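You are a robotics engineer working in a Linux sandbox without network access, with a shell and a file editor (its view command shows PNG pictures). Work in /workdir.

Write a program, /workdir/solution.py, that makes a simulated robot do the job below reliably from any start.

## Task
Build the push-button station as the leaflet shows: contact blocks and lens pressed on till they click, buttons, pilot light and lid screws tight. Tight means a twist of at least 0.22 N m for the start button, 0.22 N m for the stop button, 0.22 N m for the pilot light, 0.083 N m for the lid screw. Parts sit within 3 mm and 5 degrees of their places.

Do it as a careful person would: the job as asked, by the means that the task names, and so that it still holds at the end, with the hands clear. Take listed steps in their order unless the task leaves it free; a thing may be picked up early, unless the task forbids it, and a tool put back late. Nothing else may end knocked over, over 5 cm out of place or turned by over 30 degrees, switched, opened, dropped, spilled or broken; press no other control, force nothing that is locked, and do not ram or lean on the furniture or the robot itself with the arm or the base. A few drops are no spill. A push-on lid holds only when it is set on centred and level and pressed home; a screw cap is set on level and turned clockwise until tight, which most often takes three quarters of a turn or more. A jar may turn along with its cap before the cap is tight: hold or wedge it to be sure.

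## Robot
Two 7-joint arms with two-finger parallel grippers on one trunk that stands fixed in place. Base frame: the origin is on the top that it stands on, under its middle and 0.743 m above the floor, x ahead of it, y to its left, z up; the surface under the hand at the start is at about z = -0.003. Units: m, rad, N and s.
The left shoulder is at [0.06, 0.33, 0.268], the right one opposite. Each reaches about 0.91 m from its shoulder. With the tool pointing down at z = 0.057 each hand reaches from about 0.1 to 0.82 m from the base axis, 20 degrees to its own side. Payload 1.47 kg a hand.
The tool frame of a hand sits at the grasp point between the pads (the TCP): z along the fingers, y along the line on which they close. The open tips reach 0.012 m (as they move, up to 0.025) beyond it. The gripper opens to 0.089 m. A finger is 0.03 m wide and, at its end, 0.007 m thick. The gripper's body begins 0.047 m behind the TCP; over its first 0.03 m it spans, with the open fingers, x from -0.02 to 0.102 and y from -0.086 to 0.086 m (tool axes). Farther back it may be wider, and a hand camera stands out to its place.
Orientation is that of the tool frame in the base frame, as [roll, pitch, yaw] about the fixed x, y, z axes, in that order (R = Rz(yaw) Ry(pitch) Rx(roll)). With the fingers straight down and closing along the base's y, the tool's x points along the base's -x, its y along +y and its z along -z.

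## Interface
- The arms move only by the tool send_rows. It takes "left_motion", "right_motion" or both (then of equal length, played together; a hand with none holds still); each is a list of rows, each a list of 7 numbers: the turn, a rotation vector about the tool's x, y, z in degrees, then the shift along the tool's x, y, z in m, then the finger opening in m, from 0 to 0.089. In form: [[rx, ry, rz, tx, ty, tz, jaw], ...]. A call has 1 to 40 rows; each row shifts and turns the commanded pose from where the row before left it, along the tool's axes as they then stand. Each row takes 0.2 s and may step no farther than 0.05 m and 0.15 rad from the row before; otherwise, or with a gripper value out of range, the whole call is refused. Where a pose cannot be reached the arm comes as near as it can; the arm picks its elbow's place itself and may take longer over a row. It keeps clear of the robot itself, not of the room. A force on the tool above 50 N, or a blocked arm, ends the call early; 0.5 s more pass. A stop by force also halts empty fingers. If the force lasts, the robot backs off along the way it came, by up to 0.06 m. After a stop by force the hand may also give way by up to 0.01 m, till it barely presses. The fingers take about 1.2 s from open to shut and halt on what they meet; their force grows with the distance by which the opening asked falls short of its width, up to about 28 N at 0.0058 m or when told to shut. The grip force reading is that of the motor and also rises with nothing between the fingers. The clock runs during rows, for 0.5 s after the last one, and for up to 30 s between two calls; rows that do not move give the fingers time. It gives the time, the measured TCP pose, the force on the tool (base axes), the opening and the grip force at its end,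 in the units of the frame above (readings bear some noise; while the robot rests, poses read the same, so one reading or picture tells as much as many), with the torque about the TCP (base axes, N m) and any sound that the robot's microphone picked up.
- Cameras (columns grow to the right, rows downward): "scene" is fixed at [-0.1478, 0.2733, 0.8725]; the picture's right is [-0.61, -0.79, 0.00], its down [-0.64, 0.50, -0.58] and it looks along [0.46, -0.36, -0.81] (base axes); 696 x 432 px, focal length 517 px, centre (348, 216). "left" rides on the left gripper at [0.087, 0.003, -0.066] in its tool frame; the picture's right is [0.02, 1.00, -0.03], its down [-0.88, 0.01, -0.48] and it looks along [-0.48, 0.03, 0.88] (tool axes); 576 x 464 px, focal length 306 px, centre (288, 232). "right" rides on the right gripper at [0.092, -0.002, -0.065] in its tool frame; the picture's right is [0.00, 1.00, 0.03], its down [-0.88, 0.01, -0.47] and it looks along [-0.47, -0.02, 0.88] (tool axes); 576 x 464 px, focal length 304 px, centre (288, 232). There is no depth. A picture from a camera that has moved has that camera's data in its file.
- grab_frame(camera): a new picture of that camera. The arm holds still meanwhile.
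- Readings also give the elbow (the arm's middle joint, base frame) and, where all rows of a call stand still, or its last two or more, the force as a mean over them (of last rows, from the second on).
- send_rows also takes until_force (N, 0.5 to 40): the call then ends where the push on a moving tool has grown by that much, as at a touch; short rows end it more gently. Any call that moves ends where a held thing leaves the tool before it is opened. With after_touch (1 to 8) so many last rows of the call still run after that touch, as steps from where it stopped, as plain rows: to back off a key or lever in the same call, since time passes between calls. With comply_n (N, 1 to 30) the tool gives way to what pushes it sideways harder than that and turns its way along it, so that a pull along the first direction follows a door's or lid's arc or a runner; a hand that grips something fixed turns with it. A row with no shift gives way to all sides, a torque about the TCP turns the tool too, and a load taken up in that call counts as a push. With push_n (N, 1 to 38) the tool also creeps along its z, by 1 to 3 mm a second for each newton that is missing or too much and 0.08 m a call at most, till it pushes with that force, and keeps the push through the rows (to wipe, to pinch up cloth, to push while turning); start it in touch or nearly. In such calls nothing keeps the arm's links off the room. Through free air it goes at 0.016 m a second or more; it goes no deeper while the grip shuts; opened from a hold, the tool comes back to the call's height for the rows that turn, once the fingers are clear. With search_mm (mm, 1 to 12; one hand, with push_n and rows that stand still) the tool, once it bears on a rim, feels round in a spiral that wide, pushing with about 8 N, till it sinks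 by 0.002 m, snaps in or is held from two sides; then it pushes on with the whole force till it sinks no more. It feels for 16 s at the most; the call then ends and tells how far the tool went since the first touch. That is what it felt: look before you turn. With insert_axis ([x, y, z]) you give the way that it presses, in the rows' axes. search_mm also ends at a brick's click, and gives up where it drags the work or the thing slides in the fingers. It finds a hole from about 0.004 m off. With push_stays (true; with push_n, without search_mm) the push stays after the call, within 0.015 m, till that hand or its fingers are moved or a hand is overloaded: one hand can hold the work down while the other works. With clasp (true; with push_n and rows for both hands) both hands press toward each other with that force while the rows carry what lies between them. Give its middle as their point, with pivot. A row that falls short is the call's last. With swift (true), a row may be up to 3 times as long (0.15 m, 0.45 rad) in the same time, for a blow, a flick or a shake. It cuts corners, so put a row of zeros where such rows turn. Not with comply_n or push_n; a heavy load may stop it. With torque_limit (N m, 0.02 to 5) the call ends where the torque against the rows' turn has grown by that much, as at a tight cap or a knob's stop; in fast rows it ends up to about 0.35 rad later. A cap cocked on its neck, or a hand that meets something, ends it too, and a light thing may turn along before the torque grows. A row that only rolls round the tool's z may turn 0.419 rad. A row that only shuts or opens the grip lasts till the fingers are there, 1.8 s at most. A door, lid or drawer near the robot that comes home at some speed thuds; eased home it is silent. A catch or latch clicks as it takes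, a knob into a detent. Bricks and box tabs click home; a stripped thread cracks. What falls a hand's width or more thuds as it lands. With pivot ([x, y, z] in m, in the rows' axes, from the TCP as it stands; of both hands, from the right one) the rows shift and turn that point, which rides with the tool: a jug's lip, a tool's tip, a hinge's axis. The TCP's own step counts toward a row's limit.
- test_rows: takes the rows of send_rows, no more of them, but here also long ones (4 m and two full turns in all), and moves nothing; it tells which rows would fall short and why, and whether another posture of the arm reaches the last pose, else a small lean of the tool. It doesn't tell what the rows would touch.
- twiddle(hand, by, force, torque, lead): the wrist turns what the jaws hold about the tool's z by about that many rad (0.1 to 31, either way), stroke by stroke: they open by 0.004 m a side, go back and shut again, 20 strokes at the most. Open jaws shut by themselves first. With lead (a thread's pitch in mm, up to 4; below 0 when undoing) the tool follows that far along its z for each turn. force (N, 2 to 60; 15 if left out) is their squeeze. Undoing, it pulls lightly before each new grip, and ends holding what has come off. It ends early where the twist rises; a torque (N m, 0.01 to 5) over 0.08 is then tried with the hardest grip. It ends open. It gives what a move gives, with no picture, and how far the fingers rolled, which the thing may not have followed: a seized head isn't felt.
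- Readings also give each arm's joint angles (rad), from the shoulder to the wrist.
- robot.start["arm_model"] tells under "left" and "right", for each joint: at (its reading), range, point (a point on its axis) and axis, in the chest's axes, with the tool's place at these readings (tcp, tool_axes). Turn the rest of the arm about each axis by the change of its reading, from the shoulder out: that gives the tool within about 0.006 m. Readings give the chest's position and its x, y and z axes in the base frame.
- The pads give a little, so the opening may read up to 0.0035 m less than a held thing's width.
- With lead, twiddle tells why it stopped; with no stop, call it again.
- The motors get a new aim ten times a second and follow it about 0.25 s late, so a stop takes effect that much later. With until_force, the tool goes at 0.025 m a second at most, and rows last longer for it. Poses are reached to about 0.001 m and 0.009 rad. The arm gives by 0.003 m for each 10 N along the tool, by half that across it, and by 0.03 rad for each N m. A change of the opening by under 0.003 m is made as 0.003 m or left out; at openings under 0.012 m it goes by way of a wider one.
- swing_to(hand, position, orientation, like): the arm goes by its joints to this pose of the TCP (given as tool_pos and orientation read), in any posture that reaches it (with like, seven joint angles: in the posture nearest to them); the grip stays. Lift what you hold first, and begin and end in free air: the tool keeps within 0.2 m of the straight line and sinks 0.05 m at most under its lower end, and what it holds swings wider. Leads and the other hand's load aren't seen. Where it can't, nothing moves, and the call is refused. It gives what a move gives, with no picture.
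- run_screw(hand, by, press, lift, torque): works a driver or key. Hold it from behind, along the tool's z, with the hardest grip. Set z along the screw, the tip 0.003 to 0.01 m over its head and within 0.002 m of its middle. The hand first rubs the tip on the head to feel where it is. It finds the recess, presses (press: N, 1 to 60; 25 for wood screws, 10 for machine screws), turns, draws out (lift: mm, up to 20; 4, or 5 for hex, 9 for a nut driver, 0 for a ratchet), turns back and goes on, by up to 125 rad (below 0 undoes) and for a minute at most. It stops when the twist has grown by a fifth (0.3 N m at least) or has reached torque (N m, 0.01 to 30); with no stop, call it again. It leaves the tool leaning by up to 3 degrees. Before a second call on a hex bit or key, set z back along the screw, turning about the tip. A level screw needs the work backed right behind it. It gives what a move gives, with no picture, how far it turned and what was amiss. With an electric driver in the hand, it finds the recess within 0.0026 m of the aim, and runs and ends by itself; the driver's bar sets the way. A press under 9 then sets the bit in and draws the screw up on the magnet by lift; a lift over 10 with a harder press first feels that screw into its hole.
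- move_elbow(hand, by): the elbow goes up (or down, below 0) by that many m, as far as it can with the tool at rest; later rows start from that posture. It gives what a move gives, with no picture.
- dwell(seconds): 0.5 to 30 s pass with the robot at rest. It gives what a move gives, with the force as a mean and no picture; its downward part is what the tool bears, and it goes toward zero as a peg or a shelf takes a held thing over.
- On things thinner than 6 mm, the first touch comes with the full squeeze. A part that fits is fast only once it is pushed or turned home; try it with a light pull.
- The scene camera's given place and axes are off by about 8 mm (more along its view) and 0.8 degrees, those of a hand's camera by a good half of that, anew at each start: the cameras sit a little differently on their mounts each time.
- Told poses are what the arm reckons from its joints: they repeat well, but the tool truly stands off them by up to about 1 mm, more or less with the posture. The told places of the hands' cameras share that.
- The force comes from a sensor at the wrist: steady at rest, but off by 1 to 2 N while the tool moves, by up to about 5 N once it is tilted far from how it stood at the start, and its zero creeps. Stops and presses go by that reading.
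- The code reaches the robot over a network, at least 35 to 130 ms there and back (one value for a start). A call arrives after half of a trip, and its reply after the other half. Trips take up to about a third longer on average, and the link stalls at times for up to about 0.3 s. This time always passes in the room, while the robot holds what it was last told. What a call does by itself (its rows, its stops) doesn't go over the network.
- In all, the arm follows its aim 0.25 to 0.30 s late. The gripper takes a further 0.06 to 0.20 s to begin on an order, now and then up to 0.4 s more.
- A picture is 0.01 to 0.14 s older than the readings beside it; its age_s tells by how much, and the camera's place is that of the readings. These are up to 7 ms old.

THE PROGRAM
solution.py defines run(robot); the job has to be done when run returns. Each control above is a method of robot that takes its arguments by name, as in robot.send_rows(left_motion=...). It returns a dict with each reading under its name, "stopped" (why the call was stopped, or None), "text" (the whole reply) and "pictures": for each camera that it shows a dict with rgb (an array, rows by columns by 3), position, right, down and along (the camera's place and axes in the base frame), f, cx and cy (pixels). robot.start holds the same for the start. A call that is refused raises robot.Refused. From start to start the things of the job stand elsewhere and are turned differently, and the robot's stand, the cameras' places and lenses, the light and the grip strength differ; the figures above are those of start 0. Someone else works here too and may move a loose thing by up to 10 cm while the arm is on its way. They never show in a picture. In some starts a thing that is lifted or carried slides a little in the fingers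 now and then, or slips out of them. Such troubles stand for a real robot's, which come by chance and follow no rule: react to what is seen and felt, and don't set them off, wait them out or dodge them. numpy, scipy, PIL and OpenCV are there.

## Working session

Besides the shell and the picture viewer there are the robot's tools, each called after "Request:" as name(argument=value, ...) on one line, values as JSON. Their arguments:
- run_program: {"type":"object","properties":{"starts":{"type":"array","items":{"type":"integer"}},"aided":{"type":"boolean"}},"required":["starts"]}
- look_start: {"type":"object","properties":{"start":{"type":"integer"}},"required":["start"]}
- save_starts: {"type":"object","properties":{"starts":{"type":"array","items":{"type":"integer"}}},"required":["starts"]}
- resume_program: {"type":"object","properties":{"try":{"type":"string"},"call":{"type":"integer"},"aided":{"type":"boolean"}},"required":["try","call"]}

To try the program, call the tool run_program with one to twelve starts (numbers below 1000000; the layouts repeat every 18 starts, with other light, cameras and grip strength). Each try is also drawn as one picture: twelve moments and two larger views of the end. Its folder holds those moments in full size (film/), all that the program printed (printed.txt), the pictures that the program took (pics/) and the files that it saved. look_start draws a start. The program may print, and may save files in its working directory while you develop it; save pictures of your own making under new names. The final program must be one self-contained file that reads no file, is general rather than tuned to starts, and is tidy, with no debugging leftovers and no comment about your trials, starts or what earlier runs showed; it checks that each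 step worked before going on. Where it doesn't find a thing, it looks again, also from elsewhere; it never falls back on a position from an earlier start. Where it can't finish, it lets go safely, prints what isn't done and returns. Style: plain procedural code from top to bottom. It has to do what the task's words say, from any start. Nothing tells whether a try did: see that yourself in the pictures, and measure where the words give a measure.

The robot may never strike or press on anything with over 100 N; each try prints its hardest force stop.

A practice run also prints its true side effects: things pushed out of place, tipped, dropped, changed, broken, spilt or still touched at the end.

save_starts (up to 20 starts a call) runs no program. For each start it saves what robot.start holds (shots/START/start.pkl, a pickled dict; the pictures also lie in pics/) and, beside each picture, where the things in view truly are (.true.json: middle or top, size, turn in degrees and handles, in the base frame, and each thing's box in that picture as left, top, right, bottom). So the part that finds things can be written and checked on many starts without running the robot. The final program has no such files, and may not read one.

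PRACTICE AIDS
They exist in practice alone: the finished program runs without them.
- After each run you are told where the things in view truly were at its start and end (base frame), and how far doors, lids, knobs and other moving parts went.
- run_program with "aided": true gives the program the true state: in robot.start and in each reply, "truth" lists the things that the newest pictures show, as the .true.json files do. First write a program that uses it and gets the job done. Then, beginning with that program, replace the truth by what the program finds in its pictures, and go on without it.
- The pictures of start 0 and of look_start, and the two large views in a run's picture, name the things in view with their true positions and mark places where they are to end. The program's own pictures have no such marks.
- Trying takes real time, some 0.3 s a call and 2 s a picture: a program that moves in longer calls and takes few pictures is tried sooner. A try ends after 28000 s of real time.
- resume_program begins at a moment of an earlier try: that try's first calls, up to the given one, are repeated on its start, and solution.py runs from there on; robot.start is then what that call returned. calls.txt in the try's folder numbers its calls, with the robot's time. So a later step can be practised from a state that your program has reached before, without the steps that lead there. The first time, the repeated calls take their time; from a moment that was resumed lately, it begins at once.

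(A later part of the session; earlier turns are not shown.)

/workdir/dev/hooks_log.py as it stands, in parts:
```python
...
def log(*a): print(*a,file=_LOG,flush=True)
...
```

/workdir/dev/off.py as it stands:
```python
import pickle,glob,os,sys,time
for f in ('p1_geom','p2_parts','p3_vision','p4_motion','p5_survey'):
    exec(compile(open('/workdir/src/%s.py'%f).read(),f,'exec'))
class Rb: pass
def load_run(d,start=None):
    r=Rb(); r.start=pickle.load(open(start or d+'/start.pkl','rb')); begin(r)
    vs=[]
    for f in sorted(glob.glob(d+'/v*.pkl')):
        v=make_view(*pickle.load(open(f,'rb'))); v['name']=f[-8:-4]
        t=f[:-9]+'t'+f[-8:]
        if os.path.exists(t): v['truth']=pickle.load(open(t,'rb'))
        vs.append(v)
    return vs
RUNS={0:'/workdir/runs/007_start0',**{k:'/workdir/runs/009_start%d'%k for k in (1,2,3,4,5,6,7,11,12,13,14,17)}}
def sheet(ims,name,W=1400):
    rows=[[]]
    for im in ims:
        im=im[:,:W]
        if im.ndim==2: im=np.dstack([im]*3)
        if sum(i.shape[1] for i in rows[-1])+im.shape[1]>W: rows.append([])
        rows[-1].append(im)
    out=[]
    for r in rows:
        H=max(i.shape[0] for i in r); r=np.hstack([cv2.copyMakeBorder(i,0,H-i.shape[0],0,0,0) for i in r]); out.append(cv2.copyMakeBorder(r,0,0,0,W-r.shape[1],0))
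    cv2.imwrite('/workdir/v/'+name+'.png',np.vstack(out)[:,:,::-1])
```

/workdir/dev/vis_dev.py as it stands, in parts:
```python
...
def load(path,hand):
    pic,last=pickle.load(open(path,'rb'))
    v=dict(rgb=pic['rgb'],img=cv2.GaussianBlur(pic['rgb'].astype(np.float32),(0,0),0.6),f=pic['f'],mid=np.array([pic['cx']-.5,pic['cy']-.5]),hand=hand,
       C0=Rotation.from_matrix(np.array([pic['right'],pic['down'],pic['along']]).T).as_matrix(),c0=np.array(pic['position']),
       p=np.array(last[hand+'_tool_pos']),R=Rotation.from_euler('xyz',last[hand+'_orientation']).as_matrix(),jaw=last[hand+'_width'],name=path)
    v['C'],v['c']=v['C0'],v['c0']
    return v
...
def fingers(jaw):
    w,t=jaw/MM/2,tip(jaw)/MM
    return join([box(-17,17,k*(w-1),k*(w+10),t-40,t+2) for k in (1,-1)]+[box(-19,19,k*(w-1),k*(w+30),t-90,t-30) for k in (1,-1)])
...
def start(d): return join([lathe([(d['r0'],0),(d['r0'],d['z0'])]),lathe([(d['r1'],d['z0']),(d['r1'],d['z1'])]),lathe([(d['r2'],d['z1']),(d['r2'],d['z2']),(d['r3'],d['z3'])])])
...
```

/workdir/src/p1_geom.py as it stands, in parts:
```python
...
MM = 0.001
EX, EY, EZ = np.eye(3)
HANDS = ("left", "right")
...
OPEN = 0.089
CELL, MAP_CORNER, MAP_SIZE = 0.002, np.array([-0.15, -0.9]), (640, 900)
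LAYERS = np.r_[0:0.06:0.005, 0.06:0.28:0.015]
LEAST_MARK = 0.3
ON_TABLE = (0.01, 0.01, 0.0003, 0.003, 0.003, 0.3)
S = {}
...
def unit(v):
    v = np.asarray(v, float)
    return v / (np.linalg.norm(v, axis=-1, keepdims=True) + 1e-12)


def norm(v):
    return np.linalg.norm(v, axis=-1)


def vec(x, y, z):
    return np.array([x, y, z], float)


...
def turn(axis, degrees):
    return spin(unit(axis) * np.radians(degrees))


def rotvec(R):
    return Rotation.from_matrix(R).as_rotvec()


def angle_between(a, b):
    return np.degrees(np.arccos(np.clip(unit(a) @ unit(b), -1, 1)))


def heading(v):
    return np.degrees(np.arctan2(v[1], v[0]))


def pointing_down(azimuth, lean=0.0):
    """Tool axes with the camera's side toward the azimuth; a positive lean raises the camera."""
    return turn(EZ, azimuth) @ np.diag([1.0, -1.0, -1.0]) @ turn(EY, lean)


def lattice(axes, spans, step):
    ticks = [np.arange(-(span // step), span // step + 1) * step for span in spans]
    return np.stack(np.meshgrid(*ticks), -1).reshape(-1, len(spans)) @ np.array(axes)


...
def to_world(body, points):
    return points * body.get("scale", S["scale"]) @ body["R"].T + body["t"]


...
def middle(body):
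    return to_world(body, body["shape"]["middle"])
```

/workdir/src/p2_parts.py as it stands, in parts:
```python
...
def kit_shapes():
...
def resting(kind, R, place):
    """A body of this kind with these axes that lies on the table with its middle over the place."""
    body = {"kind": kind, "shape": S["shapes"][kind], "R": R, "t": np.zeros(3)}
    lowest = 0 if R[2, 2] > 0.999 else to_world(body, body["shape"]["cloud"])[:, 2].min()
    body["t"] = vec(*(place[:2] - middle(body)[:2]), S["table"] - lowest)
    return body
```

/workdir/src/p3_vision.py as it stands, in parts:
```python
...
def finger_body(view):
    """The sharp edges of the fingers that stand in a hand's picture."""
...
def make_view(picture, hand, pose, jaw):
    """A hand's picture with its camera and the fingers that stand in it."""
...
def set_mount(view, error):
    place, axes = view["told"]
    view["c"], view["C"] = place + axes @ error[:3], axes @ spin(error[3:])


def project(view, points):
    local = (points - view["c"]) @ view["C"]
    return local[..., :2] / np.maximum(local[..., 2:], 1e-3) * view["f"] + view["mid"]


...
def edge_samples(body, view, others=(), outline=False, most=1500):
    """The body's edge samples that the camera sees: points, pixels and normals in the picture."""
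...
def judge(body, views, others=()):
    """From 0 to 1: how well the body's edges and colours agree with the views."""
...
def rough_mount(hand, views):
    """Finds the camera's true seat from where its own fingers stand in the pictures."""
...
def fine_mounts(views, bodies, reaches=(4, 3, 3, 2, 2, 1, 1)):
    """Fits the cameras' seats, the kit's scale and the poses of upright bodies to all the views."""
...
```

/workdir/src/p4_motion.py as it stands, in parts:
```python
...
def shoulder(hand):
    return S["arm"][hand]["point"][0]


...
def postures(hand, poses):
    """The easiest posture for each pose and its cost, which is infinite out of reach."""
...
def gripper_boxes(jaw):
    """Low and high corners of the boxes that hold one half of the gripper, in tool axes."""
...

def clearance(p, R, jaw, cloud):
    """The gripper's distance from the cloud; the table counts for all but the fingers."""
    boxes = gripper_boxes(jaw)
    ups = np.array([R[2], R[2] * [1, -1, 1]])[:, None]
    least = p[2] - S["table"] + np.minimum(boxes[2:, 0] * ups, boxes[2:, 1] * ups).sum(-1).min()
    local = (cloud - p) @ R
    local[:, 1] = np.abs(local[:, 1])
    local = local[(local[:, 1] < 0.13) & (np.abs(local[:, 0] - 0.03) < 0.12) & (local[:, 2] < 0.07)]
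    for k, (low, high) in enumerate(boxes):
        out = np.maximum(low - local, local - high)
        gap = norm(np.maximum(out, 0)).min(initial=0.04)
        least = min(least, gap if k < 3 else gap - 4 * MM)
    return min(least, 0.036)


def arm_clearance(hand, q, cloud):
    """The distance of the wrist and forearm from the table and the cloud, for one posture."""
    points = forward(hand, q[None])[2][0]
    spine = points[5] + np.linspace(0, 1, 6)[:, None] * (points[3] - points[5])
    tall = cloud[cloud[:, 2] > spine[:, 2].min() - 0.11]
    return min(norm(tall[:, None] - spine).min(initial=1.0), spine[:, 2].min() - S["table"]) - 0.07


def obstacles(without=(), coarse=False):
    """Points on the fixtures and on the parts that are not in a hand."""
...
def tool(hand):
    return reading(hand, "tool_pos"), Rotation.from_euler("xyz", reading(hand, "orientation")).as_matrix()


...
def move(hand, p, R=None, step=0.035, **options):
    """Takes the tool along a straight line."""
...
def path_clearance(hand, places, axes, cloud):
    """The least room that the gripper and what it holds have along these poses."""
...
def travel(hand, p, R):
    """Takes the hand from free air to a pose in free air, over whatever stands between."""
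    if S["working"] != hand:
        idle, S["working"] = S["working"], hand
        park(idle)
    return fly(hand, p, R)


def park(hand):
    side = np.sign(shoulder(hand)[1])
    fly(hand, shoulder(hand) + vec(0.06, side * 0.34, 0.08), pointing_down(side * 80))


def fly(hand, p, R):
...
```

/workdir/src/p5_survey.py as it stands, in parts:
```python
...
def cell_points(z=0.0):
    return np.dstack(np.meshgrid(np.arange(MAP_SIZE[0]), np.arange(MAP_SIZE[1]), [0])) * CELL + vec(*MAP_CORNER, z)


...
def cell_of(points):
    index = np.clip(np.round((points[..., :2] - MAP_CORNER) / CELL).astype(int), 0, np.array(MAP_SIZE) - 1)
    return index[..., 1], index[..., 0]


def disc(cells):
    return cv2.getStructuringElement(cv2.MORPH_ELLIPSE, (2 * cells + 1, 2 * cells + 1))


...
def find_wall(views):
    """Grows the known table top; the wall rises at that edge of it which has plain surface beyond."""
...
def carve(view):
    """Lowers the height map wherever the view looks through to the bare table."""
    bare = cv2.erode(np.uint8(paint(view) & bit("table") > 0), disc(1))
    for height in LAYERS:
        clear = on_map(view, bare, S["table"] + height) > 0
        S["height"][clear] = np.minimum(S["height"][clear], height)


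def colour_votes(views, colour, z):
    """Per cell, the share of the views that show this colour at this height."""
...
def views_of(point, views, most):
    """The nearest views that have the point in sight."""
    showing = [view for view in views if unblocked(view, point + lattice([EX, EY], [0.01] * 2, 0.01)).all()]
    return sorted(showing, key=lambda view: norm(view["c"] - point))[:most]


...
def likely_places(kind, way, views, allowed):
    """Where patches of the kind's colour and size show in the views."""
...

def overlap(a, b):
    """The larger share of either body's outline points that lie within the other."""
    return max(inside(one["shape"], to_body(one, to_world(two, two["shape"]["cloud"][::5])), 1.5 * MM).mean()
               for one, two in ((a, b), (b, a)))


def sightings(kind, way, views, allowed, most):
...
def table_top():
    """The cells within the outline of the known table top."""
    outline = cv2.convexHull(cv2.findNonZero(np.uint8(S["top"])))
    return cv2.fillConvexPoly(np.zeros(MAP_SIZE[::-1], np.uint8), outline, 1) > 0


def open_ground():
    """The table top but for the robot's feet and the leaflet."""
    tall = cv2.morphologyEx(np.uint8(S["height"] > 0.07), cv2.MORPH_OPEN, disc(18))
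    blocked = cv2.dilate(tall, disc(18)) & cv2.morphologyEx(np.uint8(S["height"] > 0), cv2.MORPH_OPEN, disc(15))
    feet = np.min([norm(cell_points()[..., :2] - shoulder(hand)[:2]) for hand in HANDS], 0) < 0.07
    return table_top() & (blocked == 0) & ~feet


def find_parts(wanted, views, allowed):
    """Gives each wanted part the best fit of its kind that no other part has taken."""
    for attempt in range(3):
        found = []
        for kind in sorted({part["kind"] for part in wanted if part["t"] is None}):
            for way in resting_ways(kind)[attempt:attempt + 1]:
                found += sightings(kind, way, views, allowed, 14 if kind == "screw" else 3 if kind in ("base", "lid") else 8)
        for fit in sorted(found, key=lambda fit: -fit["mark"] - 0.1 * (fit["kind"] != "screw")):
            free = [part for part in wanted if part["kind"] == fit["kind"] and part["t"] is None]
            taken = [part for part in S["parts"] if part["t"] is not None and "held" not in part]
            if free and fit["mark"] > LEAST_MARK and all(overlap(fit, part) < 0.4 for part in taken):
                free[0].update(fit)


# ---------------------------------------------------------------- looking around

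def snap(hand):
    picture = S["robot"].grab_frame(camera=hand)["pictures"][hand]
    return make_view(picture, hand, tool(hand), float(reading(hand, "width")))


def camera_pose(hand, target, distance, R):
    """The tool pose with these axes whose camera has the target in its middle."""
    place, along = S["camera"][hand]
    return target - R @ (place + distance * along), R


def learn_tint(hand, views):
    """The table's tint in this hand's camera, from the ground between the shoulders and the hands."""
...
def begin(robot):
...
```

```bash
cd /workdir && cat > dev/o6.py <<'EOF'
exec(open('/workdir/dev/off.py').read())
ims=[]
for k in map(int,sys.argv[1:]):
    vs=load_run(RUNS[k])
    T0={}
    for v in vs:
        for tr in v.get('truth',[]): T0[(tr['name'],tuple(tr['centre']))]=tr
    tb=[x for x in T0.values() if x['name']=='button box base'][0]
    for h in HANDS:
        hv=[v for v in vs if v['hand']==h]; rough_mount(h,hv[-4:]); learn_tint(h,hv)
        for v in hv: set_mount(v,S['mount'][h])
    use=[v for v in vs if v['jaw']>0.07]
    find_wall(use)
    for v in use: carve(v)
    S['scale']=tb['size'][0]/0.2; S['table']=tb['foot_top_z'][0]
    allowed=open_ground()
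    print(k,tb['centre'],tb['yaw'],S['wall'],likely_places('base',np.eye(3),use,allowed)[:5].round(3), allowed[cell_of(np.array(tb['centre']))])
    for f in sightings('base',np.eye(3),use,allowed,3): print(f['mark'],middle(f).round(3),heading(f['R'][:,0]))
    votes=colour_votes(use,'black',0.0)[0]
    im=np.dstack([votes*255,allowed*80,S['height']/0.28*255]).astype(np.uint8)
    ims.append(im[150:750,50:500]); 
    ims+= [v['rgb'][::2,::2] for v in views_of(np.array(tb['centre']),use,1)]
sheet(ims,'a',1500)
EOF
export OMP_NUM_THREADS=1 OPENBLAS_NUM_THREADS=1; python dev/o6.py 4 12
```

```text
4 [0.285, -0.188, 0.018] 9.0 (array([0.9945219 , 0.10452846, 0.        ]), np.float64(0.7802892087908088)) [[ 0.006 -0.006  0.019]
 [ 0.29  -0.184  0.019]
 [ 0.13   0.298  0.019]] True
0.13681986281508263 [-0.033 -0.004  0.019] 178.66278117283846
0.25538314084362357 [ 0.286 -0.188  0.019] 8.76917268897754
0.04304156897103761 [0.122 0.298 0.019] 92.07780373168579
12 [0.375, -0.304, 0.021] 150.0 (array([ 0.99862953, -0.05233596,  0.        ]), np.float64(0.7654536723933484)) [[ 0.    -0.008  0.022]
 [ 0.392 -0.312  0.022]
 [ 0.126  0.292  0.022]
 [ 0.16  -0.238  0.022]] True
0.16198141427891177 [-0.038  0.009  0.021] -8.263158449649094
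0.20988909341033923 [ 0.376 -0.301  0.021] 151.8135462971212
0.04879027182893616 [0.117 0.305 0.022] -91.65790738103428
```

View /workdir/v/a.png

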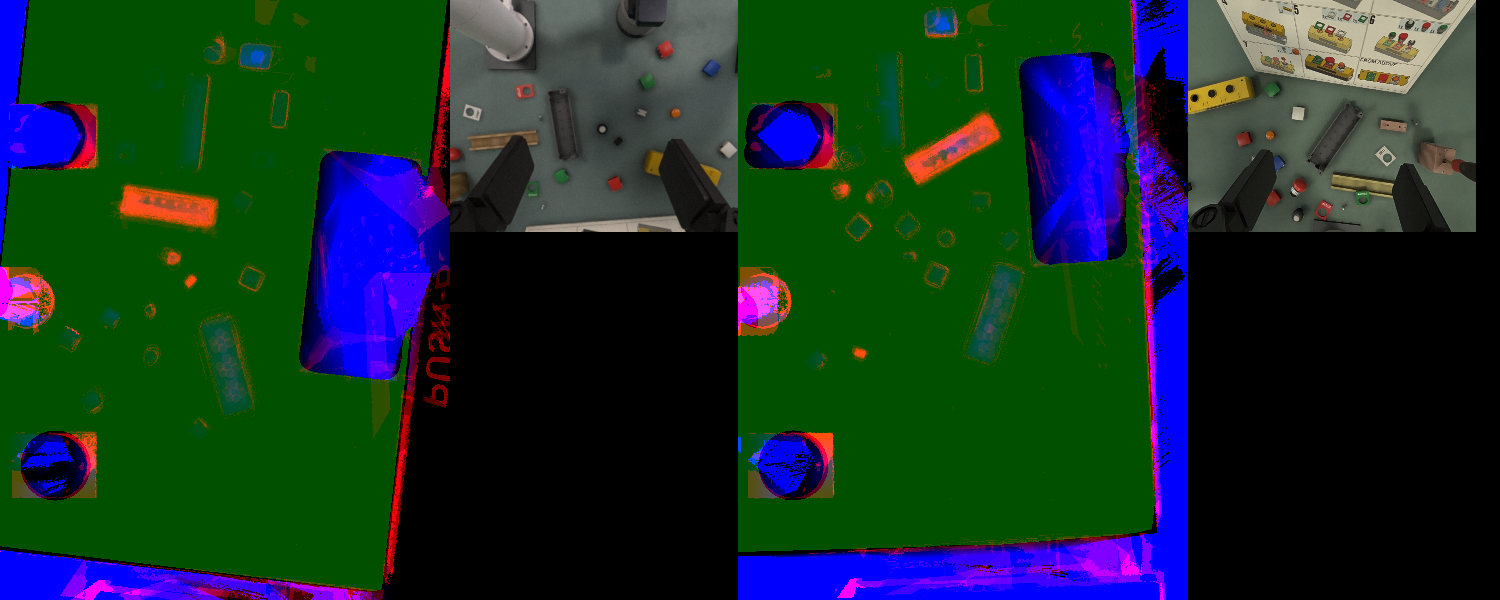

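```bash
cd /workdir && head -8 runs/009_start4/calls.txt | cut -c1-200; head -6 runs/009_start4/log.txt | cut -c1-250; python - <<'EOF'
import pickle,numpy as np,json,glob
for k in range(18):
    s=pickle.load(open(f'shots/{k}/start.pkl','rb'))
    pts={}
    for f in glob.glob(f'shots/{k}/pics/*.true.json'):
        j=json.load(open(f)); j=j if isinstance(j,list) else j.get('things',j)
        for t in j: pts[(t['name'],tuple(t['centre']))]=t
    P=np.array([p[1] for p in pts])
    b=[t for t in pts.values() if t['name']=='button box base']
    print(k,np.round(s['left_tool_pos'],2),np.round(np.degrees(s['left_orientation'][2])),np.round(s['right_tool_pos'],2),np.round(np.degrees(s['right_orientation'][2])),P[:,:2].min(0),P[:,:2].max(0),b and (b[0]['centre'][:2],b[0]['yaw']))
print(set(p[0] for p in pts))
EOF
```

```text
1 1.4 s send_rows
2 2.2 s send_rows
3 6.2 s swing_to
4 12.7 s swing_to
5 12.8 s grab_frame
6 16.5 s swing_to
7 16.5 s grab_frame
8 18.1 s swing_to
1 1.4 send_rows l 1 {} [383.4, 79.1, 349.9] F [0.0, -0.1, -0.1] T [0.0, 0.01, 0.0] w 0.0888 g 0.1 q [0.8, -0.2, -0.1, 1.9, -0.0, 1.4, -2.5]
2 2.2 send_rows r 1 {} [447.2, -259.6, 350.2] F [0.2, 0.0, -0.1] T [0.0, 0.02, 0.0] w 0.0888 g 0.0 q [1.5, -0.6, -1.0, 2.0, -0.5, 1.6, -2.5]
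3 6.2 swing_to r 0 {'position': [0.12, -0.67, 0.348]} [120.1, -670.5, 347.9] F [0.2, 0.2, 0.3] T [-0.02, 0.03, 0.01] w 0.0888 g 0.1 q [-1.3, -0.4, -0.0, 2.1, -0.0, 1.5, 0.0]
4 12.7 swing_to l 0 {'position': [0.247, 0.518, 0.317]} [247.1, 518.1, 316.5] F [0.3, -0.3, 0.1] T [0.03, 0.04, -0.03] w 0.0888 g 0.0 q [-0.6, -0.4, 0.0, 2.2, -0.2, 1.8, 2.6]
5 snap left
6 16.5 swing_to l 0 {'position': [0.378, 0.498, 0.317]} [378.0, 497.4, 316.6] F [-0.1, -0.1, 0.1] T [0.0, -0.01, 0.01] w 0.0888 g 0.1 q [-0.5, -0.8, 0.0, 2.6, -0.0, 0.8, 0.1]
0 [0.45 0.08 0.28] 180.0 [ 0.37 -0.28  0.33] 180.0 [ 0.159 -0.556] [0.515 0.236] ([0.339, -0.104], -98.0)
1 [0.43 0.47 0.27] -180.0 [0.46 0.01 0.28] -180.0 [ 0.106 -0.091] [0.479 0.499] ([0.315, 0.086], -82.0)
2 [0.39 0.06 0.35] -180.0 [ 0.4  -0.31  0.31] 180.0 [ 0.07  -0.389] [0.432 0.274] ([0.238, -0.035], 175.0)
3 [0.43 0.17 0.26] 180.0 [ 0.41 -0.22  0.31] 180.0 [ 0.068 -0.503] [0.556 0.333] ([0.371, -0.085], 35.0)
4 [0.38 0.08 0.32] -180.0 [ 0.45 -0.26  0.33] -180.0 [ 0.086 -0.502] [0.601 0.26 ] ([0.285, -0.188], 9.0)
5 [ 0.46 -0.02  0.28] 180.0 [ 0.36 -0.54  0.33] 180.0 [ 0.065 -0.574] [0.56 0.08] ([0.291, -0.168], -102.0)
6 [0.42 0.2  0.24] 180.0 [ 0.41 -0.22  0.29] 180.0 [ 0.065 -0.408] [0.573 0.341] ([0.406, -0.062], 142.0)
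7 [0.35 0.3  0.35] 180.0 [0.46 0.   0.32] 180.0 [ 0.226 -0.376] [0.581 0.424] ([0.274, 0.199], 168.0)
8 [ 0.46 -0.01  0.29] 180.0 [ 0.38 -0.52  0.32] 180.0 [ 0.075 -0.577] [0.539 0.221] ([0.314, -0.189], -76.0)
9 [ 0.39 -0.03  0.33] -180.0 [ 0.38 -0.51  0.35] -180.0 [ 0.066 -0.451] [0.486 0.288] ([0.157, -0.123], -86.0)
10 [0.38 0.08 0.34] -180.0 [ 0.46 -0.34  0.28] -180.0 [ 0.08  -0.395] [0.491 0.284] ([0.39, -0.099], -58.0)
11 [ 0.46 -0.03  0.26] 180.0 [ 0.33 -0.46  0.24] -180.0 [ 0.188 -0.54 ] [0.854 0.1  ] ([0.442, -0.396], 122.0)
12 [ 0.46 -0.04  0.22] -180.0 [ 0.45 -0.46  0.25] 180.0 [ 0.113 -0.512] [0.489 0.026] ([0.375, -0.304], 150.0)
13 [0.36 0.16 0.34] 180.0 [ 0.35 -0.18  0.33] -180.0 [ 0.184 -0.26 ] [0.561 0.415] ([0.184, -0.054], -114.0)
14 [0.56 0.01 0.25] 180.0 [ 0.43 -0.31  0.29] -180.0 [ 0.03  -0.412] [0.497 0.227] ([0.281, -0.101], -81.0)
15 [0.41 0.22 0.3 ] 180.0 [ 0.44 -0.13  0.25] -180.0 [ 0.083 -0.345] [0.506 0.395] ([0.173, 0.149], 87.0)
16 [0.38 0.26 0.3 ] 180.0 [ 0.45 -0.12  0.25] -180.0 [ 0.098 -0.349] [0.553 0.366] ([0.335, 0.038], -85.0)
17 [0.38 0.46 0.31] -180.0 [0.46 0.   0.34] -180.0 [ 0.148 -0.337] [0.449 0.502] ([0.409, 0.094], -23.0)
{'green legend plate', 'red legend plate', 'red contact block', 'white contact block', 'start button', 'white legend plate', 'pilot light', 'green contact block', 'cable grommet', 'button box lid', 'blanking grommet', 'stop button', 'button box base', 'blue contact block'}
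```

```bash
cd /workdir && python - <<'EOF'
import re
p=open('src/p4_motion.py').read()
p=p.replace('''    """The gripper's distance from the cloud; the table counts for all but the fingers."""
    boxes = gripper_boxes(jaw)
    ups = np.array([R[2], R[2] * [1, -1, 1]])[:, None]
    least = p[2] - S["table"] + np.minimum(boxes[2:, 0] * ups, boxes[2:, 1] * ups).sum(-1).min()
''','''    """The gripper's distance from the cloud and the wall; the table counts for all but the fingers."""
    boxes, (normal, distance) = gripper_boxes(jaw), S["wall"]
    least = min(p[2] - S["table"] + lowest(boxes[2:], R[2]), distance - p @ normal + lowest(boxes, -normal @ R) - 0.05)
''')
p=p.replace('''def clearance(p, R''','''def lowest(boxes, up):
    """The least height of the gripper's boxes over the tool point, for an upward way in tool axes."""
    ups = np.array([up, up * [1, -1, 1]])[:, None]
    return np.minimum(boxes[:, 0] * ups, boxes[:, 1] * ups).sum(-1).min()


def clearance(p, R''')
p=p.replace('''    """The distance of the wrist and forearm from the table and the cloud, for one posture."""''','''    """The distance of the wrist and forearm from the table, the wall and the cloud, for one posture."""''')
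p=p.replace('''    return min(norm(tall[:, None] - spine).min(initial=1.0), spine[:, 2].min() - S["table"]) - 0.07
''','''    wall = S["wall"][1] - (spine @ S["wall"][0]).max() - 0.03
    return min(norm(tall[:, None] - spine).min(initial=1.0), spine[:, 2].min() - S["table"], wall) - 0.07
''')
p=p.replace('''    side = np.sign(shoulder(hand)[1])
    fly(hand, shoulder(hand) + vec(0.06, side * 0.34, 0.08), pointing_down(side * 80))
''','''    """Takes the hand out to its side or, where the wall is near, up beside its shoulder."""
    side, (normal, distance) = np.sign(shoulder(hand)[1]), S["wall"]
    room = distance - shoulder(hand) @ normal - 0.19
    azimuth, out = side * 80, vec(0.34, 0, 0.08)
    if room < 0.25:
        azimuth, out = heading(normal) - side * np.degrees(np.arccos(np.clip(room / 0.26, -1, 1))), vec(0.26, 0, 0.2)
    fly(hand, shoulder(hand) + turn(EZ, azimuth) @ out, pointing_down(azimuth + 180 * (room < 0.25) * 0))
''')
p=p.replace(" + 180 * (room < 0.25) * 0","")
open('src/p4_motion.py','w').write(p)

p=open('src/p2_parts.py').read()
p=p.replace("lowest = 0 if","foot = 0 if").replace('S["table"] - lowest','S["table"] - foot')
open('src/p2_parts.py','w').write(p)

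p=open('src/p1_geom.py').read()
p=p.replace('LEAST_MARK = 0.3\n','LEAST_MARK = {"base": 0.17, "lid": 0.22}\n')
p=p.replace('S = {}\n','''KINDS = (["base", "lid"] + [f"{colour} block" for colour in ("green", "green", "red", "red", "white", "blue")]
         + ["black grommet", "white grommet", "green plate", "red plate", "white plate", "start button",
            "pilot button", "stop button", "screw", "screw", "lens"])
S = {}
''')
open('src/p1_geom.py','w').write(p)

p=open('src/p5_survey.py').read()
p=p.replace('fit["mark"] > LEAST_MARK and','convincing(fit) and')
p=p.replace('''def overlap(a, b):''','''def convincing(fit):
    return fit["mark"] > LEAST_MARK.get(fit["kind"], 0.28)


def overlap(a, b):''')
p=p.replace('''    feet = np.min([norm(cell_points()[..., :2] - shoulder(hand)[:2]) for hand in HANDS], 0) < 0.07
''','''    feet = np.min([norm(cell_points()[..., :2] - foot[:2]) for foot in (*map(shoulder, HANDS), 0 * EZ)], 0) < 0.07
''')
p=p.replace('''# ---------------------------------------------------------------- looking around
''','''def footprints(parts):
    mask = np.zeros(MAP_SIZE[::-1], np.uint8)
    for part in parts:
        cells = np.int32(cell_of(to_world(part, part["shape"]["cloud"]))[::-1]).T.copy()
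        cv2.fillConvexPoly(mask, cv2.convexHull(cells), 1)
    return mask


def map_fixtures():
    """Points on all that stands on the table but the parts; a small high stand is taken to hold a tall tool."""
    parts = footprints(part for part in S["parts"] if part["t"] is not None)
    raised_cells = (S["height"] > 0.006) & table_top()
    cores = cv2.morphologyEx(np.uint8(raised_cells & (cv2.dilate(parts, disc(4)) == 0)), cv2.MORPH_OPEN, disc(3))
    height = S["height"] * raised_cells * cv2.dilate(cores, disc(4)) * (cv2.dilate(parts, disc(1)) == 0)
    count, _, sizes, centres = cv2.connectedComponentsWithStats(cv2.erode(np.uint8(height > 0.045), disc(2)))
    for k in range(1, count):
        if 20 < sizes[k, cv2.CC_STAT_AREA] < 1200:
            cv2.circle(height, tuple(np.int32(centres[k]).tolist()), 10, 0.23, -1)
    points, clouds = cell_points(), []
    for low, high in zip(LAYERS, LAYERS[1:]):
        above = np.uint8(height > low + MM)
        outer = (above > cv2.erode(above, disc(2))) | (above > 0) & (height < high + MM)
        gap = 2 if low < 0.06 else 4
        clouds.append(points[::gap, ::gap][outer[::gap, ::gap]] + EZ * (S["table"] + high - 2 * MM))
    S["fixtures"], S["taken"] = np.vstack(clouds), (height > 0) | ~table_top()


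# ---------------------------------------------------------------- looking around
''')
p=p.rstrip('\n')+'''
    S["fixtures"] = lattice([EX, EY], [0.6, 0.8], 0.03) + vec(0.5, 0, 0.25)


def look_around(hand):
    """Pictures all round from near the hand's start; they also show how its camera sits."""
    p, R = tool(hand)
    out = (p - shoulder(hand)) * [1, 1, 0]
    move(hand, vec(*p[:2], max(p[2], 0.34)))
    place, views = vec(*(shoulder(hand) + unit(out) * min(norm(out), 0.36))[:2], 0.34), []
    side = np.sign(np.cross(out, R[:, 0])[2])
    for roll, jaw in ((135, OPEN), (45, 0.05), (-45, 0.015), (-135, OPEN)):
        S["jaw"][hand] = jaw
        move(hand, place, pointing_down(heading(out) + side * roll))
        views.append(snap(hand))
    rough_mount(hand, views)
    for view in views:
        set_mount(view, S["mount"][hand])
    learn_tint(hand, views)
    return views


def view_from(hand, target, distance, leans, azimuths=range(0, 360, 30)):
    """A picture with the target in its middle, from the easiest of these poses; None if there is none."""
    choices = [(azimuth, lean) for azimuth in azimuths for lean in leans]
    poses = [camera_pose(hand, target, distance, pointing_down(*choice)) for choice in choices]
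    q, cost = postures(hand, poses)
    cost += [0.04 * abs(lean - leans[0]) + 0.2 * norm(rotvec(R.T @ tool(hand)[1])) for (_, lean), (_, R) in zip(choices, poses)]
    cloud = obstacles(coarse=True)
    for k in np.argsort(cost)[:np.isfinite(cost).sum()]:
        if min(path_clearance(hand, *zip(poses[k]), cloud), arm_clearance(hand, q[k], cloud)) > 0.02:
            return snap(hand) if travel(hand, *poses[k]) else None
    return None


def nearest_hand(point):
    return min(HANDS, key=lambda hand: norm(point - shoulder(hand)))


def sweep(offset):
    """Pictures straight down on the table, in rows along the wall."""
    normal, distance = S["wall"]
    along = np.cross(EZ, normal)
    centre = np.mean([S["robot"].start[f"{hand}_tool_pos"] for hand in HANDS], 0) @ along
    spots = [normal * (distance - back - offset) + along * (centre + side + offset) + 0.41 * EZ
             for side in (0.42, 0.21, 0, -0.21, -0.42) for back in (0.26, 0.5)]
    views, top = [], table_top()
    for hand in sorted(HANDS, key=lambda hand: hand != S["working"]):
        for spot in spots:
            if nearest_hand(spot) == hand and top[cell_of(spot)]:
                views.append(view_from(hand, spot, 0, (28, 14, 0)))
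    return [view for view in views if view]


def calibrate(views):
    """Finds the lid and the base, and from them the kit's scale, the table's height and the cameras' seats."""
    base, lid = S["parts"][:2]
    fits = []
    for S["scale"] in (0.95, 1.0, 1.05):
        fits += [(fit["mark"], S["scale"], fit) for fit in sightings("lid", np.eye(3), views, open_ground(), 2)]
    if not fits:
        return False
    _, S["scale"], fit = max(fits, key=lambda entry: entry[0])
    lid.update(fit)
    fine_mounts(views, [lid], (6, 4, 3, 2, 2, 1))
    S["table"] = lid["t"][2]
    find_parts([base], views, open_ground())
    if base["t"] is None:
        return False
    map_fixtures()
    close = []
    for hand in sorted(HANDS, key=lambda hand: hand != S["working"]):
        near = min((lid, base), key=lambda part: norm(part["t"] - shoulder(hand)) + 0.25 * (part is base))
        for first in (0, 120, 240):
            close.append(view_from(hand, middle(near), 0.2, (0, 14, -10), range(first, first + 120, 20)))
    views += [view for view in close if view]
    fine_mounts(views, [base, lid])
    S["table"] = lid["t"][2]
    return True


def survey():
    """Finds the wall, the fixtures and the parts; what stays unfound is looked for from elsewhere."""
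    views = look_around("left") + look_around("right")
    find_wall(views)
    park("right")
    S["parts"] = [{"kind": kind, "shape": S["shapes"][kind], "t": None} for kind in KINDS]
    known = False
    for offset in (0, 0.08, -0.08):
        views += sweep(offset)
        find_wall(views)
        for view in views:
            carve(view)
        known = known or calibrate(views)
        if known:
            find_parts(S["parts"], views, open_ground())
            map_fixtures()
        if all(part["t"] is not None for part in S["parts"]):
            break
    return views
'''
open('src/p5_survey.py','w').write(p)
EOF
cat >> dev/hooks_log.py <<'EOF'

import sys as _sys
def checkpoint(name):
    d={k:v for k,v in S.items() if k not in ('robot','shapes','last')}
    d['parts']=[{k:v for k,v in p.items() if k!='shape'} for p in S['parts']]
    d['N']=_N[0]; d['last']={k:v for k,v in S['last'].items() if k!='pictures'}
    pickle.dump(d,open('ck_%s.pkl'%name,'wb')); log('CHECKPOINT',name,_N[0])
def restore(robot,path):
    d=pickle.load(open(path,'rb')); _N[0]=d.pop('N'); S.update(d); S['robot']=robot; S['shapes']=kit_shapes()
    for p in S['parts']: p['shape']=S['shapes'][p['kind']]
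def mm(v): return np.round(np.asarray(v)*1000,1).tolist()
def show_parts():
    log('scale',S['scale'],'table',S['table'],'wall',heading(S['wall'][0]),S['wall'][1],{h:mm(S['mount'][h]) for h in HANDS})
    for p in S['parts']: log(' ',p['kind'],None if p['t'] is None else (mm(middle(p)),round(heading(p['R'][:,1])-90),round(angle_between(p['R'][:,2],EZ)),round(p.get('mark',0),2)))
EOF
cat > dev/e3.py <<'EOF'

def run(robot):
    begin(robot)
    pickle.dump(robot.start,open('start.pkl','wb'))
    t=time.process_time()
    survey()
    log('cpu',time.process_time()-t)
    show_parts(); checkpoint('survey')
EOF
cat > mk.sh <<'EOF'
#!/bin/bash
cd /workdir; cat src/p[1-9]*.py dev/hooks_log.py "$@" > solution.py
EOF
chmod +x mk.sh; ./mk.sh dev/e3.py; python -m pyflakes solution.py 2>&1 | head; python -c "import solution"; rm -f log.txt
```

```text
python3.13: No module named pyflakes
```

Request:
run_program(starts=[0,11], aided=true)

```text
start 0: the program ran to its end; ended at 93 s after 58 calls; force stops 0; side effects: none; picture: runs/010_start0/film.png
truly, at the start (base frame, m): button box base middle [0.339, -0.104, 0.024], turned -98.0 degrees; cable grommet middle [0.334, 0.081, 0.006], turned -97.0 degrees; blanking grommet middle [0.457, -0.252, 0.006], turned -76.0 degrees; button box lid middle [0.373, 0.236, 0.015], turned -158.0 degrees; green legend plate middle [0.515, -0.371, -0.001], turned 177.0 degrees; red legend plate middle [0.384, -0.471, -0.001], turned -113.0 degrees; white legend plate middle [0.262, -0.249, -0.001], turned -119.0 degrees; green contact block middle [0.375, -0.3, 0.003], turned 163.0 degrees; green contact block middle [0.223, 0.121, 0.003], turned 79.0 degrees; red contact block middle [0.477, 0.1, 0.003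], turned 89.0 degrees; red contact block middle [0.445, -0.141, 0.003], turned 160.0 degrees; white contact block middle [0.186, 0.012, 0.003], turned 127.0 degrees; blue contact block middle [0.429, -0.046, 0.003], turned -178.0 degrees; start button middle [0.209, -0.556, 0.013], turned -30.0 degrees; stop button middle [0.431, -0.365, 0.014], turned -80.0 degrees; pilot light middle [0.159, -0.406, 0.013], turned 155.0 degrees
truly, at the end (base frame, m): button box base middle [0.339, -0.104, 0.024], turned -98.0 degrees; cable grommet middle [0.334, 0.081, 0.006], turned -97.0 degrees; blanking grommet middle [0.457, -0.252, 0.006], turned -76.0 degrees; button box lid middle [0.373, 0.236, 0.015], turned -158.0 degrees; green legend plate middle [0.515, -0.371, -0.001], turned 177.0 degrees; red legend plate middle [0.384, -0.471, -0.001], turned -113.0 degrees; white legend plate middle [0.262, -0.249, -0.001], turned -119.0 degrees; green contact block middle [0.375, -0.3, 0.003], turned 163.0 degrees; green contact block middle [0.223, 0.121, 0.003], turned 79.0 degrees; red contact block middle [0.477, 0.1, 0.003], turned 89.0 degrees; red contact block middle [0.445, -0.141, 0.003], turned 160.0 degrees; white contact block middle [0.186, 0.012, 0.003], turned 127.0 degrees; blue contact block middle [0.429, -0.046, 0.003], turned -178.0 degrees; start button middle [0.209, -0.556, 0.013], turned -30.0 degrees; stop button middle [0.431, -0.365, 0.014], turned -80.0 degrees; pilot light middle [0.159, -0.406, 0.013], turned 155.0 degrees

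start 11: the program ran to its end; ended at 107 s after 58 calls; force stops 0; side effects: none; picture: runs/010_start11/film.png
truly, at the start (base frame, m): button box base middle [0.442, -0.396, 0.025], turned 122.0 degrees; cable grommet middle [0.446, -0.112, 0.005], turned -33.0 degrees; blanking grommet middle [0.347, 0.1, 0.005], turned -32.0 degrees; button box lid middle [0.292, 0.066, 0.015], turned -38.0 degrees; green legend plate middle [0.594, -0.194, -0.002], turned -67.0 degrees; red legend plate middle [0.351, -0.234, -0.002], turned -105.0 degrees; white legend plate middle [0.854, -0.192, -0.002], turned -147.0 degrees; green contact block middle [0.403, -0.18, 0.002], turned -154.0 degrees; green contact block middle [0.283, -0.007, 0.002], turned 42.0 degrees; red contact block middle [0.355, -0.111, 0.002], turned -30.0 degrees; red contact block middle [0.188, 0.05, 0.002], turned 69.0 degrees; white contact block middle [0.251, -0.161, 0.002], turned 41.0 degrees; blue contact block middle [0.298, -0.349, 0.002], turned 50.0 degrees; start button middle [0.545, -0.54, 0.013], turned -132.0 degrees; stop button middle [0.484, -0.235, 0.014], turned -41.0 degrees; pilot light middle [0.521, -0.092, 0.013], turned 120.0 degrees
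truly, at the end (base frame, m): button box base middle [0.442, -0.396, 0.025], turned 122.0 degrees; cable grommet middle [0.446, -0.112, 0.005], turned -33.0 degrees; blanking grommet middle [0.347, 0.1, 0.005], turned -32.0 degrees; button box lid middle [0.292, 0.066, 0.015], turned -38.0 degrees; green legend plate middle [0.594, -0.194, -0.002], turned -67.0 degrees; red legend plate middle [0.351, -0.234, -0.002], turned -105.0 degrees; white legend plate middle [0.854, -0.192, -0.002], turned -147.0 degrees; green contact block middle [0.403, -0.18, 0.002], turned -154.0 degrees; green contact block middle [0.283, -0.007, 0.002], turned 42.0 degrees; red contact block middle [0.355, -0.111, 0.002], turned -30.0 degrees; red contact block middle [0.188, 0.05, 0.002], turned 69.0 degrees; white contact block middle [0.251, -0.161, 0.002], turned 41.0 degrees; blue contact block middle [0.298, -0.349, 0.002], turned 50.0 degrees; start button middle [0.545, -0.54, 0.013], turned -132.0 degrees; stop button middle [0.484, -0.235, 0.014], turned -41.0 degrees; pilot light middle [0.521, -0.092, 0.013], turned 120.0 degrees
```

```bash
cd /workdir && for k in 0 11; do tail -23 runs/010_start$k/log.txt | cut -c1-220; done; grep -c snap runs/010_start11/log.txt; cut -c1-130 runs/010_start11/log.txt | grep -v snap | sed -n 10,16p
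```

```text
58 snap left
cpu 35.976600676
scale 0.9738688635363584 table -0.002545305863804851 wall -0.9999999999989999 0.7982342231954711 {'left': [-2.4, -1.7, -3.9, -0.4, 1.9, 2.4], 'right': [0.6, -4.7, 0.1, 1.5, 3.1, -0.2]}
  base ([338.9, -106.0, 23.0], -99, 0, np.float64(0.35))
  lid ([372.6, 236.3, 15.2], -158, 0, np.float64(0.35))
  green block ([373.7, -300.4, 3.0], -17, 90, np.float64(0.65))
  green block ([223.1, 120.9, 3.1], -100, 90, np.float64(0.56))
  red block ([444.2, -142.2, 2.7], -20, 90, np.float64(0.66))
  red block ([476.5, 99.8, 3.0], -90, 90, np.float64(0.65))
  white block ([185.8, 10.9, 3.2], -52, 90, np.float64(0.58))
  blue block ([428.1, -47.4, 2.5], 2, 90, np.float64(0.61))
  black grommet ([332.8, 81.0, 5.7], 82, 0, np.float64(0.49))
  white grommet ([454.7, -252.9, 6.2], -76, 0, np.float64(0.58))
  green plate ([513.5, -371.9, -0.5], -183, 0, np.float64(0.69))
  red plate ([381.4, -471.3, -0.4], -113, 0, np.float64(0.72))
  white plate ([261.3, -250.1, -0.6], -119, 0, np.float64(0.71))
  start button ([207.6, -555.6, 12.9], 0, 0, np.float64(0.41))
  pilot button ([157.8, -407.2, 13.6], -2, 0, np.float64(0.33))
  stop button ([429.4, -365.6, 14.4], -255, 80, np.float64(0.35))
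  screw ([-19.0, 266.0, 1.0], -185, 80, np.float64(0.41))
  screw ([479.1, -70.9, 1.0], 71, 80, np.float64(0.41))
  lens ([181.2, 154.5, 4.5], -1, 0, np.float64(0.52))
CHECKPOINT survey 58
58 snap left
cpu 40.382881479999995
scale 1.0547223642518866 table -0.0037667486035646964 wall 50.99999999994899 0.5646145830698405 {'left': [-0.1, -3.5, -0.4, -1.6, 9.2, 11.0], 'right': [0.8, 2.2, 2.8, -5.7, 2.4, 4.6]}
  base ([442.8, -395.6, 25.1], -238, 0, np.float64(0.44))
  lid ([291.8, 66.2, 15.4], -38, 0, np.float64(0.29))
  green block ([402.7, -180.2, 2.4], 26, 90, np.float64(0.63))
  green block ([282.4, -6.9, 2.1], -136, 90, np.float64(0.45))
  red block ([188.2, 50.2, 2.1], -111, 90, np.float64(0.65))
  red block ([355.2, -111.4, 2.2], -208, 90, np.float64(0.6))
  white block ([251.1, -160.9, 2.2], -140, 90, np.float64(0.66))
  blue block ([298.7, -349.6, 2.2], -130, 90, np.float64(0.66))
  black grommet ([446.6, -112.3, 5.7], -214, 0, np.float64(0.52))
  white grommet ([347.1, 100.4, 5.7], -212, 0, np.float64(0.63))
  green plate ([594.0, -195.0, -2.0], -67, 0, np.float64(0.71))
  red plate ([350.4, -233.8, -1.9], -105, 0, np.float64(0.73))
  white plate ([854.2, -193.1, -1.4], -147, 0, np.float64(0.7))
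  start button ([544.8, -540.7, 12.8], -1, 0, np.float64(0.4))
  pilot button ([521.7, -92.3, 13.7], 1, 0, np.float64(0.46))
  stop button ([484.0, -234.8, 14.3], 79, 80, np.float64(0.47))
  screw ([701.5, -321.4, 0.1], -181, 80, np.float64(0.44))
  screw ([658.4, -67.7, 0.1], -124, 80, np.float64(0.41))
  lens ([135.0, 63.0, 3.8], 0, 0, np.float64(0.39))
CHECKPOINT survey 58
24
17 27.0 send_rows r 13 {} [334.3, -458.0, 340.8] F [-0.1, 0.2, 0.4] T [-0.02, -0.03, 0.02] w 0.0887 g 0.1 q [0.2, -0.7, -0.5, 2.2,
19 31.7 swing_to r 0 {'position': [0.119, -0.665, 0.348]} [118.8, -665.1, 347.5] F [0.0, 0.0, 0.1] T [-0.01, -0.02, 0.0] w 0.0887 
20 34.1 swing_to l 0 {'position': [0.223, 0.148, 0.315]} [222.6, 148.0, 314.6] F [0.6, -0.5, -0.7] T [0.1, 0.07, 0.07] w 0.0887 g 
22 40.9 swing_to l 0 {'position': [0.114, -0.011, 0.315]} [113.9, -11.5, 314.6] F [-0.3, 0.1, 0.1] T [-0.02, -0.04, 0.03] w 0.0887
24 43.5 swing_to l 0 {'position': [0.44, 0.058, 0.315]} [438.7, 57.0, 315.0] F [-1.0, 0.2, 0.7] T [-0.02, -0.18, 0.03] w 0.0887 g 
26 48.1 swing_to l 0 {'position': [0.301, 0.231, 0.468]} [300.2, 230.4, 467.9] F [0.0, 0.0, -0.2] T [0.01, 0.0, 0.01] w 0.0887 g 0
27 51.9 swing_to r 0 {'position': [0.208, -0.075, 0.312]} [208.0, -74.6, 312.1] F [0.4, 0.1, -0.5] T [0.01, 0.09, -0.04] w 0.0887 
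```

View /workdir/runs/010_start11/film.png

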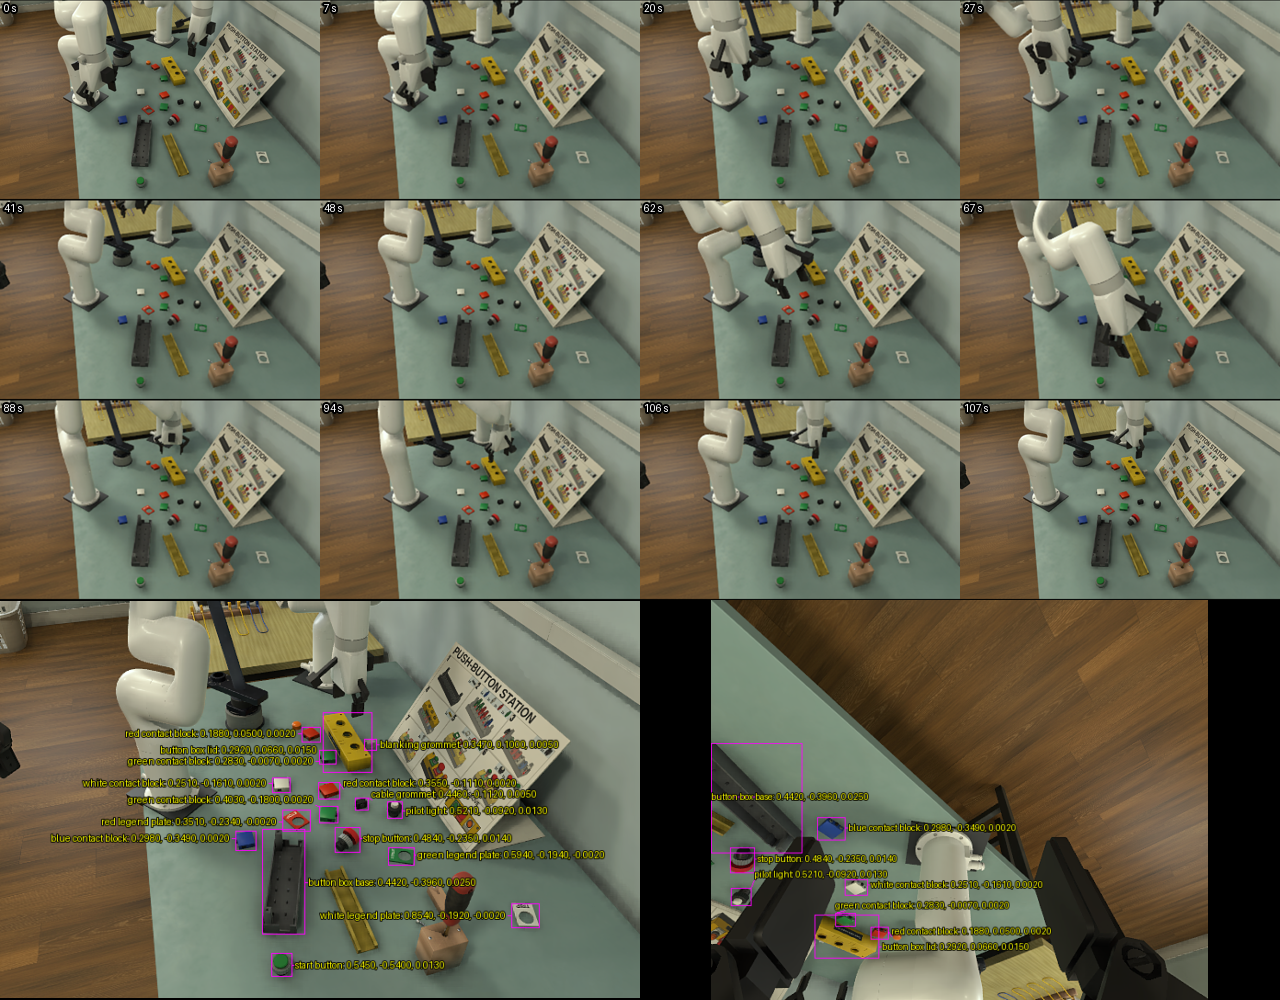

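```bash
cd /workdir && cat >> dev/off.py <<'EOF'
def load_ck(path):
    d=pickle.load(open(path,'rb')); d.pop('N'); S.update(d); S['shapes']=kit_shapes()
    for p in S['parts']: p['shape']=S['shapes'][p['kind']]
def mm(v): return np.round(np.asarray(v)*1000,1).tolist()
def getv(d,n): return make_view(*pickle.load(open('%s/v%04d.pkl'%(d,n),'rb')))
def overlay(v,bodies,zoom=1,centre=None,half=None,others=(),gamma=0.7):
    im=(255*(v['rgb']/255.)**gamma).astype(np.uint8)
    x0=y0=0
    if centre is not None:
        c=project(v,np.array(centre)); x0,y0=int(np.clip(c[0]-half,0,576-2*half)),int(np.clip(c[1]-half,0,464-2*half)); im=im[y0:y0+2*half,x0:x0+2*half]
    im=cv2.resize(im,None,fx=zoom,fy=zoom,interpolation=cv2.INTER_CUBIC)
    for b in bodies:
        _,px,_=edge_samples(b,v,[o for o in others if o is not b])
        for u in (px-[x0,y0]+0.5)*zoom-0.5:
            u=np.round(u).astype(int)
            if 0<=u[0]<im.shape[1] and 0<=u[1]<im.shape[0]: im[u[1],u[0]]=(0,255,255)
    return im
EOF
cat > dev/o7.py <<'EOF'
exec(open('/workdir/dev/off.py').read())
d='/workdir/runs/010_start0'
vs=load_run(d); load_ck(d+'/ck_survey.pkl')
print({h:mm(x) for h,x in pickle.load(open('dev/s0.pkl','rb'))['mount'].items()})
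ims=[]
for h in HANDS:
    hv=[v for v in vs if v['hand']==h]
    for v in hv: set_mount(v,S['mount'][h])
    b=[dict(p) for p in S['parts'][:2]]
    for it in range(3):
        fine_mounts(hv,b); print(h,len(hv),mm(S['mount'][h]),S['scale'],[mm(x['t']) for x in b],[round(judge(x,hv[-3:]),2) for x in b])
    ims+=[overlay(v,b+[finger_body(v)]) for v in hv[-3:]]
sheet(ims,'a',1728)
EOF
export OMP_NUM_THREADS=1 OPENBLAS_NUM_THREADS=1; python dev/o7.py
```

```text
{'left': [-2.3, -1.7, -3.9, 0.3, 1.5, 3.6], 'right': [0.4, -4.3, 0.0, 4.2, 4.8, 0.7]}
left 11 [-2.4, -1.7, -4.0, -0.3, 1.8, 2.3] 0.975303867328602 [[338.2, -104.0, -3.1], [372.6, 236.3, -2.6]] [np.float64(0.29), np.float64(0.77)]
left 11 [-2.4, -1.7, -4.0, -0.3, 1.8, 2.3] 0.9751971262821221 [[338.1, -103.6, -2.6], [372.6, 236.3, -2.6]] [np.float64(0.27), np.float64(0.77)]
left 11 [-2.4, -1.7, -4.0, -0.3, 1.8, 2.3] 0.9751999204724499 [[338.1, -103.6, -2.6], [372.6, 236.3, -2.6]] [np.float64(0.27), np.float64(0.77)]
right 13 [0.6, -4.5, 0.1, 3.1, 3.3, 0.7] 0.9729124399218602 [[338.2, -105.5, -3.6], [372.9, 234.6, -3.4]] [np.float64(0.42), np.float64(0.28)]
right 13 [0.5, -4.5, 0.1, 3.0, 4.1, 0.6] 0.9742473073883064 [[337.7, -105.2, -3.2], [372.6, 235.0, -3.8]] [np.float64(0.53), np.float64(0.28)]
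right 13 [0.5, -4.5, 0.1, 2.9, 4.1, 0.5] 0.9745525568794168 [[337.7, -105.2, -3.3], [372.6, 235.1, -3.8]] [np.float64(0.52), np.float64(0.28)]
```

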